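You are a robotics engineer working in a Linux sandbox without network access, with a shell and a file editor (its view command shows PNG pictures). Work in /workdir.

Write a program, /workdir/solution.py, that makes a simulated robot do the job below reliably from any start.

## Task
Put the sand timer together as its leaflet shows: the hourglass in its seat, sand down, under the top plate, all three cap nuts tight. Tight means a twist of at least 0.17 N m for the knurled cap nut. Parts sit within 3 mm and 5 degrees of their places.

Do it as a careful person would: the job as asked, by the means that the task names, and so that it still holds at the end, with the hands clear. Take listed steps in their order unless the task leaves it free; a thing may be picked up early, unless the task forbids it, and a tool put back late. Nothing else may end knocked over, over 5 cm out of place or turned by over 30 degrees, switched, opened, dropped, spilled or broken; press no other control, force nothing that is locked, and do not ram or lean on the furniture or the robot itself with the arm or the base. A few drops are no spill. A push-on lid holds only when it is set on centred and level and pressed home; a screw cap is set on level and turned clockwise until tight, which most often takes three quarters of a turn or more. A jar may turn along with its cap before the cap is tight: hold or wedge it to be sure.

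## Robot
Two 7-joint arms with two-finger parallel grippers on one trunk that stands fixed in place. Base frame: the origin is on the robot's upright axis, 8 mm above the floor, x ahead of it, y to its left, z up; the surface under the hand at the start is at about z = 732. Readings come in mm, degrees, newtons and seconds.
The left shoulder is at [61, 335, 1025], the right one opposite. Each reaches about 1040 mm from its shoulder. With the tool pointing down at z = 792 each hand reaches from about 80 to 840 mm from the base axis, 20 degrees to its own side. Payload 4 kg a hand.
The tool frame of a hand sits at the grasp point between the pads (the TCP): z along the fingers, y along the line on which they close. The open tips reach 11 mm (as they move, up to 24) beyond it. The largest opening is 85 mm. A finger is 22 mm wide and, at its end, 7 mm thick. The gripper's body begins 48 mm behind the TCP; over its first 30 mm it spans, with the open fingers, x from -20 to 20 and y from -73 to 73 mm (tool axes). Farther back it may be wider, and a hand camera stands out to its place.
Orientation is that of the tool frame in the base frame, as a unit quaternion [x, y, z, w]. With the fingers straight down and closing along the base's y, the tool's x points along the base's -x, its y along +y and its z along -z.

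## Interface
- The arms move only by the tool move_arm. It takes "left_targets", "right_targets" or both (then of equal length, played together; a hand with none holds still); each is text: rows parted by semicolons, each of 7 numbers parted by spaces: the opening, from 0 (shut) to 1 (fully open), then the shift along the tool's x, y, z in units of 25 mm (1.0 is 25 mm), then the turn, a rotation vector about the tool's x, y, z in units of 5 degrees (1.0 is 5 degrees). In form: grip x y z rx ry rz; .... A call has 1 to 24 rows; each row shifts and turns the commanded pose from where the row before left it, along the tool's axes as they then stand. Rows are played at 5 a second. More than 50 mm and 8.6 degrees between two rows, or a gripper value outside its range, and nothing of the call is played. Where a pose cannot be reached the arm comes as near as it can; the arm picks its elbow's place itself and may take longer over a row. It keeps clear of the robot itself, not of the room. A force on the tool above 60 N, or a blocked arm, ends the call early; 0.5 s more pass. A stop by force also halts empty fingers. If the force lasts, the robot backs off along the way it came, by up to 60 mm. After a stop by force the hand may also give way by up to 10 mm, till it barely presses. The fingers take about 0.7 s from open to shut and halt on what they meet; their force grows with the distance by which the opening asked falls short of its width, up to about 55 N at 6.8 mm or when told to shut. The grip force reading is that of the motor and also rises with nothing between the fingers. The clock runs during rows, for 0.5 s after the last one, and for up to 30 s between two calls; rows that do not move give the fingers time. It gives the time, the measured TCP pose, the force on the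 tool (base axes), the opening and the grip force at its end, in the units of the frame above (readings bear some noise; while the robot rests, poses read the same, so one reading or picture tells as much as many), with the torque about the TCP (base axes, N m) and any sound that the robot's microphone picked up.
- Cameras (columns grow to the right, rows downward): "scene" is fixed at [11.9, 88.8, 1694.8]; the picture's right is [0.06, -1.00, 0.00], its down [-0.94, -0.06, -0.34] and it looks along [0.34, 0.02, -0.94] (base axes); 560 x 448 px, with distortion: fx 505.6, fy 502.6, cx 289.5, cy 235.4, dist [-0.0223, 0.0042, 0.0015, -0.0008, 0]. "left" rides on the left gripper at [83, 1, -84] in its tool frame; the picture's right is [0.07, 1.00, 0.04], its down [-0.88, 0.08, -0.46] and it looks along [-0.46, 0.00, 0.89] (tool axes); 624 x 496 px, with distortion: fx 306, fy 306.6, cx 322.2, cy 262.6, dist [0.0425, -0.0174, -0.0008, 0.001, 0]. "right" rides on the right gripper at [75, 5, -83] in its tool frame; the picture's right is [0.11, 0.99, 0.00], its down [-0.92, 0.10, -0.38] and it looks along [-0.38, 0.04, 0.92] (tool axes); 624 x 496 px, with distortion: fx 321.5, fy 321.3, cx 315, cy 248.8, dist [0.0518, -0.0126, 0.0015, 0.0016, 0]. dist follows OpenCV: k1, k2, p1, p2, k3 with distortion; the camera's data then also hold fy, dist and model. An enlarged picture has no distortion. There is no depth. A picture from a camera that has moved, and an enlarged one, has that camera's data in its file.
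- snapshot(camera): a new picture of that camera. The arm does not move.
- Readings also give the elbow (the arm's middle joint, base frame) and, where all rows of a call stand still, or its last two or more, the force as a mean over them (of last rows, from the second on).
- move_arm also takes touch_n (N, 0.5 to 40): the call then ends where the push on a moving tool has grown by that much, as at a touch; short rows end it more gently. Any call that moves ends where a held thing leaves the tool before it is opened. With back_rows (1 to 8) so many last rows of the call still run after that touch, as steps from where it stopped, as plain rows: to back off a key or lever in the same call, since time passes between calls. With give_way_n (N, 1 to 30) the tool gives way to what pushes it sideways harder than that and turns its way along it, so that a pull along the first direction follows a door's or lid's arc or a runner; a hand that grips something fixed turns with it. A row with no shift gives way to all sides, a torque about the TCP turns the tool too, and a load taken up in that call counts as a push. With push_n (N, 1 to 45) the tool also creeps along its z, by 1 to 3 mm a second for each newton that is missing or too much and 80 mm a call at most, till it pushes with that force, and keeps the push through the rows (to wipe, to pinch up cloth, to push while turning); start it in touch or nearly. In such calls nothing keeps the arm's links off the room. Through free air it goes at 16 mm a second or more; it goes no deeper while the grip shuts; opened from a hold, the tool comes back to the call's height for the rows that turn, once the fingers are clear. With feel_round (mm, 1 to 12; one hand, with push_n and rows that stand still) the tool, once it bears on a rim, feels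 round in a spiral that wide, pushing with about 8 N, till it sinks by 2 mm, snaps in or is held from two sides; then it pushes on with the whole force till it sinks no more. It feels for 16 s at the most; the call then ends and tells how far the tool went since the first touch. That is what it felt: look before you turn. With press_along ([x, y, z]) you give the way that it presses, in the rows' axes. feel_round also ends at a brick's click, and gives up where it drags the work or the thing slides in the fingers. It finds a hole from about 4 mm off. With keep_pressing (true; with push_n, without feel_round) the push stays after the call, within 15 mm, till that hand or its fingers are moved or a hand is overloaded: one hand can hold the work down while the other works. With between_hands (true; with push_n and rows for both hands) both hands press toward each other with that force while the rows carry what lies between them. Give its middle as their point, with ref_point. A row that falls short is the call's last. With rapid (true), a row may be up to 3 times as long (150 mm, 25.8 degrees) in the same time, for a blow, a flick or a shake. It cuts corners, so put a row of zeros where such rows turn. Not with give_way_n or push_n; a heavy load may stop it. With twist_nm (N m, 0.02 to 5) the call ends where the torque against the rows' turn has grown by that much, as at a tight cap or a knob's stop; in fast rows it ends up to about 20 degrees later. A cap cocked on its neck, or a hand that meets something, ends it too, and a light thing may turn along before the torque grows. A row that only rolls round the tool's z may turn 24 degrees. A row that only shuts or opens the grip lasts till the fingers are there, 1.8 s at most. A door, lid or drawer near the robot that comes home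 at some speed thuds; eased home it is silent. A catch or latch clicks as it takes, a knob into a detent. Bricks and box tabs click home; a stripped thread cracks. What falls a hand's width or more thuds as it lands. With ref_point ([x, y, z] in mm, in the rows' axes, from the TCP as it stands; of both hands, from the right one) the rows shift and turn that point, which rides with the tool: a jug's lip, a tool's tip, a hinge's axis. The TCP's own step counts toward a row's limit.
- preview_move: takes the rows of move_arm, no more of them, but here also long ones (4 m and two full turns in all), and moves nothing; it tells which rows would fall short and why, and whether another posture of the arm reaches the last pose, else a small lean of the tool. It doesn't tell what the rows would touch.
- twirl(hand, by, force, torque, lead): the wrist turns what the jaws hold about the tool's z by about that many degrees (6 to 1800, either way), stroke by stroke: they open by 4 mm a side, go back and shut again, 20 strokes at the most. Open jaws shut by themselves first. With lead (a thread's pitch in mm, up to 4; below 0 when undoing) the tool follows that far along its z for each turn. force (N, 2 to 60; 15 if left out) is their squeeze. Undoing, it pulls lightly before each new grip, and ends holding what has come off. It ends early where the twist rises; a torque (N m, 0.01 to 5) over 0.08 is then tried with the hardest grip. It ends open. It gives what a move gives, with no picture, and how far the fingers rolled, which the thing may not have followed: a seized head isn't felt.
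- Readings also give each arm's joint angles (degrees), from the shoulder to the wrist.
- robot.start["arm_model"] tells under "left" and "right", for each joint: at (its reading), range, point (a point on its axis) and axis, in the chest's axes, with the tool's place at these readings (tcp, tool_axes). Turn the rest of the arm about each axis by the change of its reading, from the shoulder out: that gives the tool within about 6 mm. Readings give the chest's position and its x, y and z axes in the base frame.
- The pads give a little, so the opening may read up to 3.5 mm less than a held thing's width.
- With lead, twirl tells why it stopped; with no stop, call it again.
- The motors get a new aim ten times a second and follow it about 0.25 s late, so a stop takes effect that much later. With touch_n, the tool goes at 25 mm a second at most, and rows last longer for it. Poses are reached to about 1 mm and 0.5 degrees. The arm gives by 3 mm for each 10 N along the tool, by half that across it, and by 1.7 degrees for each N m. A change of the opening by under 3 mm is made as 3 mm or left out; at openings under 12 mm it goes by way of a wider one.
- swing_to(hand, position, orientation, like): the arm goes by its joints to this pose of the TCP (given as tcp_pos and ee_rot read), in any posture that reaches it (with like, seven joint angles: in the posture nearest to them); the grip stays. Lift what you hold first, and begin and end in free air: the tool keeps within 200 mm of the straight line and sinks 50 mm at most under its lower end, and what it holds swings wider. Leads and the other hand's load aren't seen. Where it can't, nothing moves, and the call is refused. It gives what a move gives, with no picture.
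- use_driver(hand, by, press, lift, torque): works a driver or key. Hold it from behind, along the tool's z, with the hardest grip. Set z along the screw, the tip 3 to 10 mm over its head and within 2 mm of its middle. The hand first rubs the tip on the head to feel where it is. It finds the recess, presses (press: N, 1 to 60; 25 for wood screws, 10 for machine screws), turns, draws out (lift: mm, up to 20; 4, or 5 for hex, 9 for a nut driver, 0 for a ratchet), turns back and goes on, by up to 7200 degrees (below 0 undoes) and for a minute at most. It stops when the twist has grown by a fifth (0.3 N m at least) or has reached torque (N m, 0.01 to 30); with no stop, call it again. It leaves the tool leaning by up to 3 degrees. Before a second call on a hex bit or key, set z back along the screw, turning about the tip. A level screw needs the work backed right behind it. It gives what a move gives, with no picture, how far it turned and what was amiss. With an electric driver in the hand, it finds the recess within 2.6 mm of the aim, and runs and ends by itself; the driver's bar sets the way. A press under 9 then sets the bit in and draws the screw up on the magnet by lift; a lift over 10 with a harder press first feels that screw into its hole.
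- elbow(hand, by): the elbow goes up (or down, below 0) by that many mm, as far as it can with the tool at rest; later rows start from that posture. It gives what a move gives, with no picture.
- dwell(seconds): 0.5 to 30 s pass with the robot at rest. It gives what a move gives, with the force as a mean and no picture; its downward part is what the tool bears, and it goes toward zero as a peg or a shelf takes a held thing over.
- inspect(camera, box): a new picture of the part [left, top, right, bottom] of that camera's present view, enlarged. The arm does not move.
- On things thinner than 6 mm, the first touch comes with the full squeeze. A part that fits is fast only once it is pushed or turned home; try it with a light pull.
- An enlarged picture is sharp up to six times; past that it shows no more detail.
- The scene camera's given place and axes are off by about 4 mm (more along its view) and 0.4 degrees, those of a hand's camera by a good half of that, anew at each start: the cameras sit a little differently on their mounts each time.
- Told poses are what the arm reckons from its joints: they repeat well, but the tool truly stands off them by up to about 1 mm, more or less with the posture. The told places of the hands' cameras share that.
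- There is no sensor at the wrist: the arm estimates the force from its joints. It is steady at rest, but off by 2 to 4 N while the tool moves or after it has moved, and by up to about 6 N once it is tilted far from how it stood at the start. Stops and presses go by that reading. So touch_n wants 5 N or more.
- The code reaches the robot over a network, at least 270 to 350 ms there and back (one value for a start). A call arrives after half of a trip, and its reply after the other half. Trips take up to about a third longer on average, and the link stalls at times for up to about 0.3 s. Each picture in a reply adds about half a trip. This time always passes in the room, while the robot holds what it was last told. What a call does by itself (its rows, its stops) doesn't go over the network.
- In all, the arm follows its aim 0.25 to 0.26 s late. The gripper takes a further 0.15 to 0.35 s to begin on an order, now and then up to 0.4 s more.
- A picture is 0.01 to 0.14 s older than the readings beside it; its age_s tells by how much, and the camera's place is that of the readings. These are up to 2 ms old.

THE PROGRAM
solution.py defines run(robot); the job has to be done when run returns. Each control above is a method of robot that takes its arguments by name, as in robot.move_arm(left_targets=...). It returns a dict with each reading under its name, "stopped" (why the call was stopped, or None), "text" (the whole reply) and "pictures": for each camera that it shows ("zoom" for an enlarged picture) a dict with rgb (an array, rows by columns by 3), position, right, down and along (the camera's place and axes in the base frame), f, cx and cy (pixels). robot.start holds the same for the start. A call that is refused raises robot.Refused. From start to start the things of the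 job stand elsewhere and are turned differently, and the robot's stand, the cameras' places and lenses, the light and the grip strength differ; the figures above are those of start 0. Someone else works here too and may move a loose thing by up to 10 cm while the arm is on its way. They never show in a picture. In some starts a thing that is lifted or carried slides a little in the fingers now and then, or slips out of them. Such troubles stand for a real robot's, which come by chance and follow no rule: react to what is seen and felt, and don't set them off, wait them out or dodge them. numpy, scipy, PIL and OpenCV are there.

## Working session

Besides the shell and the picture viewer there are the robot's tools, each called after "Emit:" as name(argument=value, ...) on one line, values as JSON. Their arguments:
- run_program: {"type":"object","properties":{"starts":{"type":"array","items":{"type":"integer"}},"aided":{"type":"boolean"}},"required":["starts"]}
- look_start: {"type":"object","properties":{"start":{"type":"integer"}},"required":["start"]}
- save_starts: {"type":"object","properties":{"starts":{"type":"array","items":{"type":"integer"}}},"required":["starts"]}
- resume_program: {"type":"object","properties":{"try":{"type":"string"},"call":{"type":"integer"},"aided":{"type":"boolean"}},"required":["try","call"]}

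Start 0 reads:
t: 0.0
left_tcp_pos: [544.0, 443.3, 991.3]
left_ee_rot: [0.0, 1.0, 0.0, 0.001]
left_wrist_force: [0.0, 0.0, 0.0]
left_ft_torque: [0.0, 0.0, 0.0]
left_gripper_width: 85.3
left_grip_force: 0.0
left_joint angles: [10.3, 31.0, 39.3, 80.8, -19.7, 75.1, -150.0]
left_elbow: [278.1, 297.1, 1384.0]
right_tcp_pos: [376.1, -4.8, 1085.6]
right_ee_rot: [0.0, 1.0, 0.0, 0.0]
right_wrist_force: [0.0, 0.0, 0.0]
right_ft_torque: [0.0, 0.0, 0.0]
right_gripper_width: 85.3
right_grip_force: 0.1
right_joint angles: [47.7, 19.4, 3.1, 75.5, -1.0, 85.2, 135.2]
right_elbow: [158.0, -230.0, 1422.1]
chest position: [0.1, 0.1, 1024.7]
chest axes: [[1.0, -0.0001, 0.0], [0.0001, 1.0, 0.0], [0.0, 0.0, 1.0]]
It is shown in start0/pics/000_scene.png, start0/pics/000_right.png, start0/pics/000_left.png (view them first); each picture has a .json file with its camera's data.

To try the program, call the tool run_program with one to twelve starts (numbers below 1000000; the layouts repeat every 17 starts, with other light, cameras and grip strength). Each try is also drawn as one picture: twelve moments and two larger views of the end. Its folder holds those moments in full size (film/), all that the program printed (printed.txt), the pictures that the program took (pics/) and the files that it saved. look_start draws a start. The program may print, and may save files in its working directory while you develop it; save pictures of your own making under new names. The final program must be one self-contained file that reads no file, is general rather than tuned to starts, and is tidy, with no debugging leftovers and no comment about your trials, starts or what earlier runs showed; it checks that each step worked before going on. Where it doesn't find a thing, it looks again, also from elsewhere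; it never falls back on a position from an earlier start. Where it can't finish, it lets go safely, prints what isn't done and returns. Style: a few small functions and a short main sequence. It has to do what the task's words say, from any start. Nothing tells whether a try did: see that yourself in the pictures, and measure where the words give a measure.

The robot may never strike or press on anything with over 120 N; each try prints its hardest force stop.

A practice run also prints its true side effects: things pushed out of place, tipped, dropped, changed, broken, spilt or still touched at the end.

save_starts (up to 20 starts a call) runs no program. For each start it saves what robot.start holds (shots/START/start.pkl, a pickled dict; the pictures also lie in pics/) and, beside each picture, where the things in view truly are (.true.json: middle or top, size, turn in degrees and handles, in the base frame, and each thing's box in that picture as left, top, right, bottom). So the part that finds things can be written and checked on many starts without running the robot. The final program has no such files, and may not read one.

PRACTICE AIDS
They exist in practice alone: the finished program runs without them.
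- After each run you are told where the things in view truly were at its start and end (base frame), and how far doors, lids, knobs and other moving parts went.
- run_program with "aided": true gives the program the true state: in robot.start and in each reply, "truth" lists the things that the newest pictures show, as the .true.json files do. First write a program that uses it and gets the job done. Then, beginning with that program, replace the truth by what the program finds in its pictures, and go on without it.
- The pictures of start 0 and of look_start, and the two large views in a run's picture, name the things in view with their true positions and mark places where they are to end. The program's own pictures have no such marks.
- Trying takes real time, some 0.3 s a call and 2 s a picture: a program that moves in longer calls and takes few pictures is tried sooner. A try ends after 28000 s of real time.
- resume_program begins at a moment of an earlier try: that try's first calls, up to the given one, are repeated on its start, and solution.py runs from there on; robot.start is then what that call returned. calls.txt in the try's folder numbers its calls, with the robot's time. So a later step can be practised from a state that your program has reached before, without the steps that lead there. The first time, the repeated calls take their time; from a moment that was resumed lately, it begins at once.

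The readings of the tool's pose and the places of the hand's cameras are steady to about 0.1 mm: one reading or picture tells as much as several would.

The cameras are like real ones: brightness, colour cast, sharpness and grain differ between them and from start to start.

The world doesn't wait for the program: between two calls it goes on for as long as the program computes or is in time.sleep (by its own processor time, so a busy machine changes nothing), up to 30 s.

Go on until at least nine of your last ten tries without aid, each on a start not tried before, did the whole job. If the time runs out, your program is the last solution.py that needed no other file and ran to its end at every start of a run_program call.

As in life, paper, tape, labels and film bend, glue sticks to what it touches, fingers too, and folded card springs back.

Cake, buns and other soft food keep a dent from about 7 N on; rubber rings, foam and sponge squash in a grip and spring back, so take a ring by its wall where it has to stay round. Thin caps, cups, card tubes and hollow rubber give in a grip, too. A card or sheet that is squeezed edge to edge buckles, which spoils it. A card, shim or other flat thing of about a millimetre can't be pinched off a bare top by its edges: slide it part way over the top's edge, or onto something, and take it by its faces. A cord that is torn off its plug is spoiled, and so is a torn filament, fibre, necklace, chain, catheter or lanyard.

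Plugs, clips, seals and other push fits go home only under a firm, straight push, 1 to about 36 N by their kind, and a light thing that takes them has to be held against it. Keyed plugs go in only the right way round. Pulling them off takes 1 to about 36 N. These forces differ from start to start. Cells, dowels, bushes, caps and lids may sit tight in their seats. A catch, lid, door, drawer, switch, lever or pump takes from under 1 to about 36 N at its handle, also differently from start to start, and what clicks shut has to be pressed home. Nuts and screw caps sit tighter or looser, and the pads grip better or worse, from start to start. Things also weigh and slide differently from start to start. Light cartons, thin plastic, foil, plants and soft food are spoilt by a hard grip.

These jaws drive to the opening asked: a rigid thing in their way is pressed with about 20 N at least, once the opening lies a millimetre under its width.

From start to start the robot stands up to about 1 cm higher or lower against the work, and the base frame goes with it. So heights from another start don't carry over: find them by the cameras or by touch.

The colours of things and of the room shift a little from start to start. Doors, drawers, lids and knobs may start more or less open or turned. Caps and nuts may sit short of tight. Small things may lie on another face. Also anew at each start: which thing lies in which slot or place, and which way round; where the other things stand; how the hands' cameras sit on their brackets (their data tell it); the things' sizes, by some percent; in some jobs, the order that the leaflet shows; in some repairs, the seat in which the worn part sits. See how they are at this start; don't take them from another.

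```bash
cd /workdir; ls -laR . | head -50; cat start0/pics/*.json; nproc; python3 -c "import cv2, scipy, numpy; print(cv2.__version__, scipy.__version__, numpy.__version__)"
```

```text
.:
total 16
drwxr-xr-x  4 agent agent 4096 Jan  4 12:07 .
drwxr-xr-x 22 root  root  4096 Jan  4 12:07 ..
drwxr-xr-x  2 agent agent 4096 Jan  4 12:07 pics
drwxr-xr-x  3 agent agent 4096 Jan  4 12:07 start0

./pics:
total 8
drwxr-xr-x 2 agent agent 4096 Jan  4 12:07 .
drwxr-xr-x 4 agent agent 4096 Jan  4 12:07 ..

./start0:
total 12
drwxr-xr-x 3 agent agent 4096 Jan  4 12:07 .
drwxr-xr-x 4 agent agent 4096 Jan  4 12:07 ..
drwxr-xr-x 2 agent agent 4096 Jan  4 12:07 pics

./start0/pics:
total 1268
drwxr-xr-x 2 agent agent   4096 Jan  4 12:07 .
drwxr-xr-x 3 agent agent   4096 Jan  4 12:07 ..
-rw-r--r-- 1 agent agent    275 Jan  1  1970 000_left.json
-rw-r--r-- 1 agent agent 459990 Jan  1  1970 000_left.png
-rw-r--r-- 1 agent agent    273 Jan  1  1970 000_right.json
-rw-r--r-- 1 agent agent 437578 Jan  1  1970 000_right.png
-rw-r--r-- 1 agent agent    272 Jan  1  1970 000_scene.json
-rw-r--r-- 1 agent agent 374989 Jan  1  1970 000_scene.png
{"position": [461.0, 445.6, 1075.0], "right": [-0.0717, 0.9966, -0.0421], "down": [0.8829, 0.0831, 0.4621], "along": [0.4641, -0.004, -0.8858], "f": 306.0, "cx": 322.2, "cy": 262.6, "fy": 306.6, "dist": [0.0425, -0.0174, -0.0008, 0.001, 0], "model": "radial", "age_s": 0.094}{"position": [301.0, 0.5, 1167.6], "right": [-0.1113, 0.9938, -0.0028], "down": [0.9177, 0.1039, 0.3836], "along": [0.3815, 0.0401, -0.9235], "f": 321.5, "cx": 315.0, "cy": 248.8, "fy": 321.3, "dist": [0.0518, -0.0126, 0.0015, 0.0016, 0], "model": "radial", "age_s": 0.105}{"position": [11.9, 88.8, 1694.8], "right": [0.0624, -0.998, 0.0], "down": [-0.9376, -0.0587, -0.3429], "along": [0.3422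, 0.0214, -0.9394], "f": 505.6, "cx": 289.5, "cy": 235.4, "fy": 502.6, "dist": [-0.0223, 0.0042, 0.0015, -0.0008, 0], "model": "radial", "age_s": 0.101}2
4.12.0 1.16.1 2.3.5
```

View /workdir/start0/pics/000_scene.png

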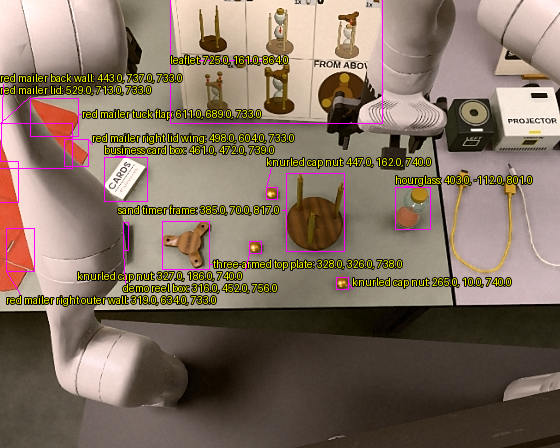

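View /workdir/start0/pics/000_right.png

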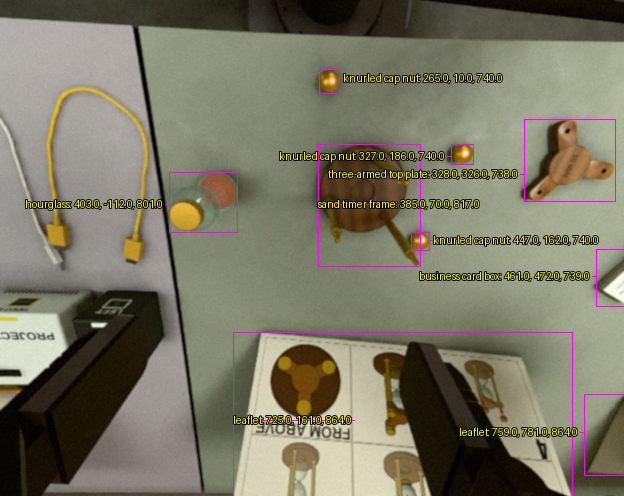

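View /workdir/start0/pics/000_left.png

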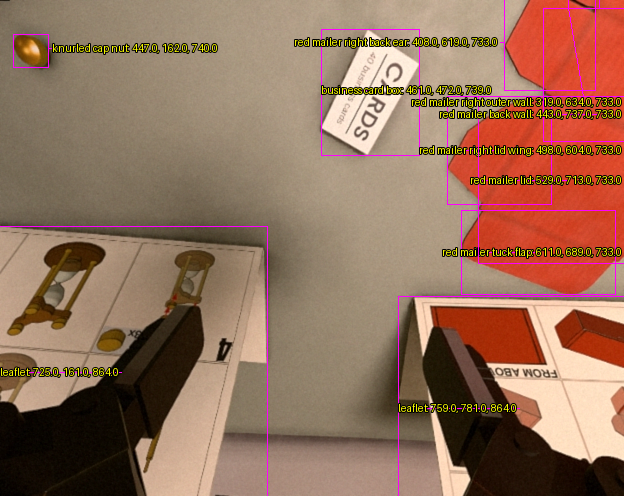

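Emit:
save_starts(starts=[0,1,2,3,4,5,6,7,8,9,10,11,12,13,14,15,16])

```text
shots/0: start.pkl, pics/000_scene.true.json, pics/000_right.true.json, pics/000_left.true.json
shots/1: start.pkl, pics/000_scene.true.json, pics/000_right.true.json, pics/000_left.true.json
shots/2: start.pkl, pics/000_scene.true.json, pics/000_right.true.json, pics/000_left.true.json
shots/3: start.pkl, pics/000_scene.true.json, pics/000_right.true.json, pics/000_left.true.json
shots/4: start.pkl, pics/000_scene.true.json, pics/000_right.true.json, pics/000_left.true.json
shots/5: start.pkl, pics/000_scene.true.json, pics/000_right.true.json, pics/000_left.true.json
shots/6: start.pkl, 
shots/7: start.pkl, pics/000_scene.true.json, pics/000_right.true.json, pics/000_left.true.json
shots/8: start.pkl, pics/000_scene.true.json, pics/000_right.true.json, pics/000_left.true.json
shots/9: start.pkl, pics/000_scene.true.json, pics/000_right.true.json, pics/000_left.true.json
shots/10: start.pkl, pics/000_scene.true.json, pics/000_right.true.json, pics/000_left.true.json
shots/11: start.pkl, pics/000_scene.true.json, pics/000_right.true.json, pics/000_left.true.json
shots/12: start.pkl, pics/000_scene.true.json, pics/000_right.true.json, pics/000_left.true.json
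shots/13: start.pkl, pics/000_scene.true.json, pics/000_right.true.json, pics/000_left.true.json
shots/14: start.pkl, pics/000_scene.true.json, pics/000_right.true.json, pics/000_left.true.json
shots/15: start.pkl, pics/000_scene.true.json, pics/000_right.true.json, pics/000_left.true.json
shots/16: start.pkl, pics/000_scene.true.json, pics/000_right.true.json, pics/000_left.true.json
```

```bash
cd /workdir; ls shots/0/pics shots/6 shots/6/pics; cat shots/0/pics/000_scene.true.json; echo; python3 -c "
import pickle
d=pickle.load(open('shots/0/start.pkl','rb'))
for k,v in d.items():
    if k=='pictures':
        for c,p in v.items():
            print(c,{a:(b if a!='rgb' else b.shape) for a,b in p.items()})
    else: print(k,':',v)
"
```

```text
shots/0/pics:
000_left.json
000_left.png
000_left.true.json
000_right.json
000_right.png
000_right.true.json
000_scene.json
000_scene.png
000_scene.true.json

shots/6:
pics
start.pkl

shots/6/pics:
000_left.json
000_left.png
000_right.json
000_right.png
000_scene.json
000_scene.png
{"time_s": 0.0, "things": [{"name": "sand timer frame", "centre": [385.0, 70.0, 817.0], "size": [114.0, 114.0, 170.0], "yaw": -161.0, "tilt": 0, "foot_top_z": [731.0, 902.0], "box": [286, 173, 344, 251]}, {"name": "hourglass", "centre": [403.0, -112.0, 801.0], "size": [47.0, 47.0, 139.0], "yaw": 152.0, "tilt": 0, "foot_top_z": [731.0, 871.0], "box": [395, 187, 430, 229]}, {"name": "three-armed top plate", "centre": [328.0, 326.0, 738.0], "size": [101.0, 88.0, 14.0], "yaw": -3.0, "tilt": 0, "foot_top_z": [732.0, 745.0], "box": [162, 221, 209, 269]}, {"name": "knurled cap nut", "centre": [447.0, 162.0, 740.0], "size": [22.0, 22.0, 18.0], "yaw": 44.0, "tilt": 0, "foot_top_z": [731.0, 749.0], "box": [266, 187, 277, 199]}, {"name": "knurled cap nut", "centre":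 [265.0, 10.0, 740.0], "size": [22.0, 22.0, 18.0], "yaw": -154.0, "tilt": 0, "foot_top_z": [731.0, 749.0], "box": [336, 277, 348, 289]}, {"name": "knurled cap nut", "centre": [327.0, 186.0, 740.0], "size": [22.0, 22.0, 18.0], "yaw": 13.0, "tilt": 0, "foot_top_z": [731.0, 749.0], "box": [249, 241, 261, 253]}, {"name": "business card box", "centre": [461.0, 472.0, 739.0], "size": [85.0, 53.0, 15.0], "yaw": -24.0, "tilt": 0, "foot_top_z": [731.0, 746.0], "box": [104, 157, 147, 201]}, {"name": "red mailer right lid wing", "centre": [498.0, 604.0, 733.0], "handles": [[503.0, 578.0, 733.0]], "moves": "turns", "axis": [-0.96, 0.27, 0.0], "pivot": [503.0, 627.0, 733.0], "now": 0.0, "shut_open": [90.0, 0.0], "box": [64, 139, 88, 166]}, {"name": "demo reel box", "centre": [316.0, 452.0, 756.0], "size": [83.0, 49.0, 15.0], "yaw": 6.0, "tilt": 90, "foot_top_z": [731.0, 780.0], "box": [123, 222, 128, 250]}, {"name": "red mailer right back ear", "centre": [408.0, 619.0, 733.0], "handles": [[398.0, 600.0, 733.0]], "moves": "turns", "axis": [-0.96, 0.27, 0.0], "pivot": [417.0, 643.0, 733.0], "now": 0.0, "shut_open": [90.0, 0.0]}, {"name": "red mailer tuck flap", "centre": [611.0, 689.0, 733.0], "handles": [[631.0, 683.0, 733.0]], "moves": "turns", "axis": [-0.27, -0.96, 0.0], "pivot": [584.0, 697.0, 733.0], "now": -0.0, "shut_open": [90.0, 0.0], "box": [30, 98, 78, 136]}, {"name": "red mailer lid", "centre": [529.0, 713.0, 733.0], "moves": "turns", "axis": [-0.27, -0.96, 0.0], "pivot": [473.0, 728.0, 733.0], "now": -0.0, "shut_open": [90.0, 0.0], "box": [-12, 123, 72, 168]}, {"name": "leaflet", "centre": [725.0, 161.0, 864.0], "size": [420.0, 193.0, 265.0], "yaw": -90.0, "tilt": 0, "foot_top_z": [731.0, 997.0], "box": [170, -3, 382, 123]}, {"name": "red mailer right outer wall", "centre":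 [319.0, 634.0, 733.0], "moves": "turns", "axis": [-0.96, 0.27, 0.0], "pivot": [328.0, 665.0, 733.0], "now": -0.0, "shut_open": [90.0, 0.0], "box": [6, 228, 34, 271]}, {"name": "red mailer back wall", "centre": [443.0, 737.0, 733.0], "moves": "turns", "axis": [-0.27, -0.96, 0.0], "pivot": [412.0, 746.0, 733.0], "now": -0.0, "shut_open": [90.0, 0.0], "box": [-12, 161, 18, 202]}, {"name": "leaflet", "centre": [759.0, 781.0, 864.0], "size": [420.0, 193.0, 265.0], "yaw": -86.0, "tilt": 0, "foot_top_z": [731.0, 997.0]}]}
stopped : None
text : t: 0.0
left_tcp_pos: [544.0, 443.3, 991.3]
left_ee_rot: [0.0, 1.0, 0.0, 0.001]
left_wrist_force: [0.0, 0.0, 0.0]
left_ft_torque: [0.0, 0.0, 0.0]
left_gripper_width: 85.3
left_grip_force: 0.0
left_joint angles: [10.3, 31.0, 39.3, 80.8, -19.7, 75.1, -150.0]
left_elbow: [278.1, 297.1, 1384.0]
right_tcp_pos: [376.1, -4.8, 1085.6]
right_ee_rot: [0.0, 1.0, 0.0, 0.0]
right_wrist_force: [0.0, 0.0, 0.0]
right_ft_torque: [0.0, 0.0, 0.0]
right_gripper_width: 85.3
right_grip_force: 0.1
right_joint angles: [47.7, 19.4, 3.1, 75.5, -1.0, 85.2, 135.2]
right_elbow: [158.0, -230.0, 1422.1]
chest position: [0.1, 0.1, 1024.7]
chest axes: [[1.0, -0.0001, 0.0], [0.0001, 1.0, 0.0], [0.0, 0.0, 1.0]]
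t : 0.0
left_tcp_pos : [544.0, 443.3, 991.3]
left_ee_rot : [0.0, 1.0, 0.0, 0.001]
left_wrist_force : [0.0, 0.0, 0.0]
left_ft_torque : [0.0, 0.0, 0.0]
left_gripper_width : 85.3
left_grip_force : 0.0
left_joint angles : [10.3, 31.0, 39.3, 80.8, -19.7, 75.1, -150.0]
left_elbow : [278.1, 297.1, 1384.0]
right_tcp_pos : [376.1, -4.8, 1085.6]
right_ee_rot : [0.0, 1.0, 0.0, 0.0]
right_wrist_force : [0.0, 0.0, 0.0]
right_ft_torque : [0.0, 0.0, 0.0]
right_gripper_width : 85.3
right_grip_force : 0.1
right_joint angles : [47.7, 19.4, 3.1, 75.5, -1.0, 85.2, 135.2]
right_elbow : [158.0, -230.0, 1422.1]
chest position : [0.1, 0.1, 1024.7]
chest axes : [[1.0, -0.0001, 0.0], [0.0001, 1.0, 0.0], [0.0, 0.0, 1.0]]
scene {'position': array([  11.9,   88.8, 1694.8]), 'right': array([ 0.0624, -0.998 ,  0.    ]), 'down': array([-0.9376, -0.0587, -0.3429]), 'along': array([ 0.3422,  0.0214, -0.9394]), 'f': 505.6, 'cx': 289.5, 'cy': 235.4, 'fy': 502.6, 'dist': array([-0.0223,  0.0042,  0.0015, -0.0008,  0.    ]), 'model': 'radial', 'age_s': 0.101, 'rgb': (448, 560, 3)}
right {'position': array([3.0100e+02, 5.0000e-01, 1.1676e+03]), 'right': array([-0.1113,  0.9938, -0.0028]), 'down': array([0.9177, 0.1039, 0.3836]), 'along': array([ 0.3815,  0.0401, -0.9235]), 'f': 321.5, 'cx': 315.0, 'cy': 248.8, 'fy': 321.3, 'dist': array([ 0.0518, -0.0126,  0.0015,  0.0016,  0.    ]), 'model': 'radial', 'age_s': 0.105, 'rgb': (496, 624, 3)}
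left {'position': array([ 461. ,  445.6, 1075. ]), 'right': array([-0.0717,  0.9966, -0.0421]), 'down': array([0.8829, 0.0831, 0.4621]), 'along': array([ 0.4641, -0.004 , -0.8858]), 'f': 306.0, 'cx': 322.2, 'cy': 262.6, 'fy': 306.6, 'dist': array([ 0.0425, -0.0174, -0.0008,  0.001 ,  0.    ]), 'model': 'radial', 'age_s': 0.094, 'rgb': (496, 624, 3)}
arm_model : {'left': {'at': [10.32, 30.95, 39.3, 80.82, -19.7, 75.08, -149.99], 'range': [[-175.0, 175.0], [-126.0, 126.0], [-175.0, 175.0], [2.0, 145.0], [-175.0, 175.0], [-117.0, 117.0], [-175.0, 175.0]], 'point': [[60.0, 330.0, -128.4], [61.0, 335.3, 0.0], [168.6, 322.2, 180.4], [277.5, 297.3, 358.8], [454.6, 392.5, 303.3], [543.4, 443.5, 276.2], [543.7, 443.5, 108.8]], 'axis': [[0.0, 0.0, -1.0], [0.1792, 0.9838, 0.0], [0.506, -0.0921, 0.8576], [-0.3958, 0.8586, 0.3257], [0.8373, 0.4831, -0.256], [-0.4997, 0.8662, -0.0001], [0.0014, 0.0007, -1.0]], 'slides': [False, False, False, False, False, False, False], 'tcp': [543.9, 443.6, -33.3], 'tool_axes': [[-1.0, 0.0004, -0.0014], [0.0004, 1.0, 0.0007], [0.0014, 0.0007, -1.0]]}, 'right': {'at': [47.75, 19.41, 3.09, 75.45, -0.99, 85.18, 135.25], 'range': [[-175.0, 175.0], [-126.0, 126.0], [-175.0, 175.0], [2.0, 145.0], [-175.0, 175.0], [-117.0, 117.0], [-175.0, 175.0]], 'point': [[60.0, -330.0, -128.4], [64.0, -333.6, 0.0], [115.7, -286.2, 198.4], [158.2, -229.9, 396.7], [301.2, -79.2, 379.1], [376.1, -4.7, 370.2], [376.0, -4.7, 202.7]], 'axis': [[0.0, 0.0, 1.0], [-0.7402, 0.6724, 0.0], [-0.2234, -0.246, -0.9432], [-0.705, 0.709, -0.0179], [-0.7077, -0.7015, 0.0842], [-0.7041, 0.7101, -0.0007], [-0.0004, 0.0007, 1.0]], 'slides': [False, False, False, False, False, False, False], 'tcp': [376.0, -4.8, 60.7], 'tool_axes': [[-1.0, 0.0, -0.0004], [0.0, 1.0, -0.0007], [0.0004, -0.0007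, -1.0]]}}
```

```bash
cd /workdir; mkdir -p dev; python3 -c "
import pickle,numpy as np,cv2
ims=[]
for s in range(17):
    d=pickle.load(open(f'shots/{s}/start.pkl','rb'))
    im=d['pictures']['scene']['rgb'][:,:,::-1].copy()
    print(s,im.shape,d['left_tcp_pos'],d['right_tcp_pos'],d['pictures']['scene']['position'],d['pictures']['scene']['along'])
    cv2.putText(im,str(s),(10,430),0,1,(0,255,255),2)
    ims.append(cv2.resize(im,(560,448)))
ims.append(ims[0]*0)
for k in range(2):
    cv2.imwrite(f'dev/m{k}.png',np.vstack([np.hstack(ims[k*9+r*3:k*9+r*3+3]) for r in range(3)]))
"
```

```text
0 (448, 560, 3) [544.0, 443.3, 991.3] [376.1, -4.8, 1085.6] [  11.9   88.8 1694.8] [ 0.3422  0.0214 -0.9394]
1 (448, 560, 3) [510.4, 187.8, 1024.8] [483.5, -247.7, 1048.9] [ 434.  -780.2 1325. ] [ 0.0148  0.8362 -0.5482]
2 (448, 560, 3) [505.6, 200.4, 1003.1] [491.2, -232.7, 1060.4] [ 100.7 -622.8 1294.2] [ 0.5257  0.6919 -0.4949]
3 (448, 560, 3) [474.3, 265.3, 1013.5] [517.4, -167.1, 1021.4] [ 127.3  620.5 1426.1] [ 0.3885 -0.6882 -0.6127]
4 (448, 560, 3) [437.8, 140.4, 1046.3] [491.5, -304.4, 1014.0] [  97.  -281.2 1965.3] [ 0.2934  0.1792 -0.939 ]
5 (448, 560, 3) [375.6, 18.7, 1010.4] [460.1, -426.1, 1078.5] [   5.6 -738.3 1409.2] [ 0.434   0.6842 -0.586 ]
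6 (448, 560, 3) [498.2, 220.0, 1008.1] [497.8, -218.9, 1005.2] [ 477.   567.6 1547.2] [ 0.0377 -0.6462 -0.7622]
7 (448, 560, 3) [519.8, 158.2, 1009.8] [483.1, -248.6, 1029.7] [  28.1 -359.4 1586.4] [ 0.3853  0.4483 -0.8066]
8 (448, 560, 3) [442.8, 123.3, 1051.6] [497.8, -216.9, 1008.6] [ 113.3  580.1 1387.3] [ 0.4064 -0.5907 -0.6971]
9 (448, 560, 3) [429.0, 165.5, 1101.7] [451.9, -302.1, 1042.2] [-140.1  343.7 1430.6] [ 0.5806 -0.5317 -0.6167]
10 (448, 560, 3) [466.1, 279.6, 1086.5] [437.0, -144.1, 1059.5] [   9.1 -651.1 1100.6] [ 0.5967  0.7593 -0.2596]
11 (448, 560, 3) [482.8, 250.9, 1043.5] [510.4, -188.1, 1038.5] [ -75.6 -467.4 1403.2] [ 0.4875  0.6588 -0.573 ]
12 (448, 560, 3) [423.7, 178.5, 1099.1] [423.8, -176.8, 1072.5] [ 256.8   25.6 1747.8] [ 0.1465 -0.0134 -0.9891]
13 (448, 560, 3) [414.0, 199.7, 1087.2] [442.2, -125.4, 1062.6] [ 135.6   -6.2 1713.2] [ 0.2599  0.0717 -0.963 ]
14 (448, 560, 3) [403.2, 221.2, 1102.3] [523.3, -146.4, 1019.1] [ 211.3  641.9 1387.6] [ 0.3323 -0.6745 -0.6592]
15 (448, 560, 3) [445.8, 114.4, 1097.5] [410.7, -206.4, 1087.5] [ 386.9 -498.6 1498.6] [ 0.3005  0.5464 -0.7818]
16 (448, 560, 3) [441.5, 130.3, 1062.4] [419.4, -189.1, 1072.3] [ 369.9  652.8 1424.8] [ 0.0639 -0.7412 -0.6682]
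```

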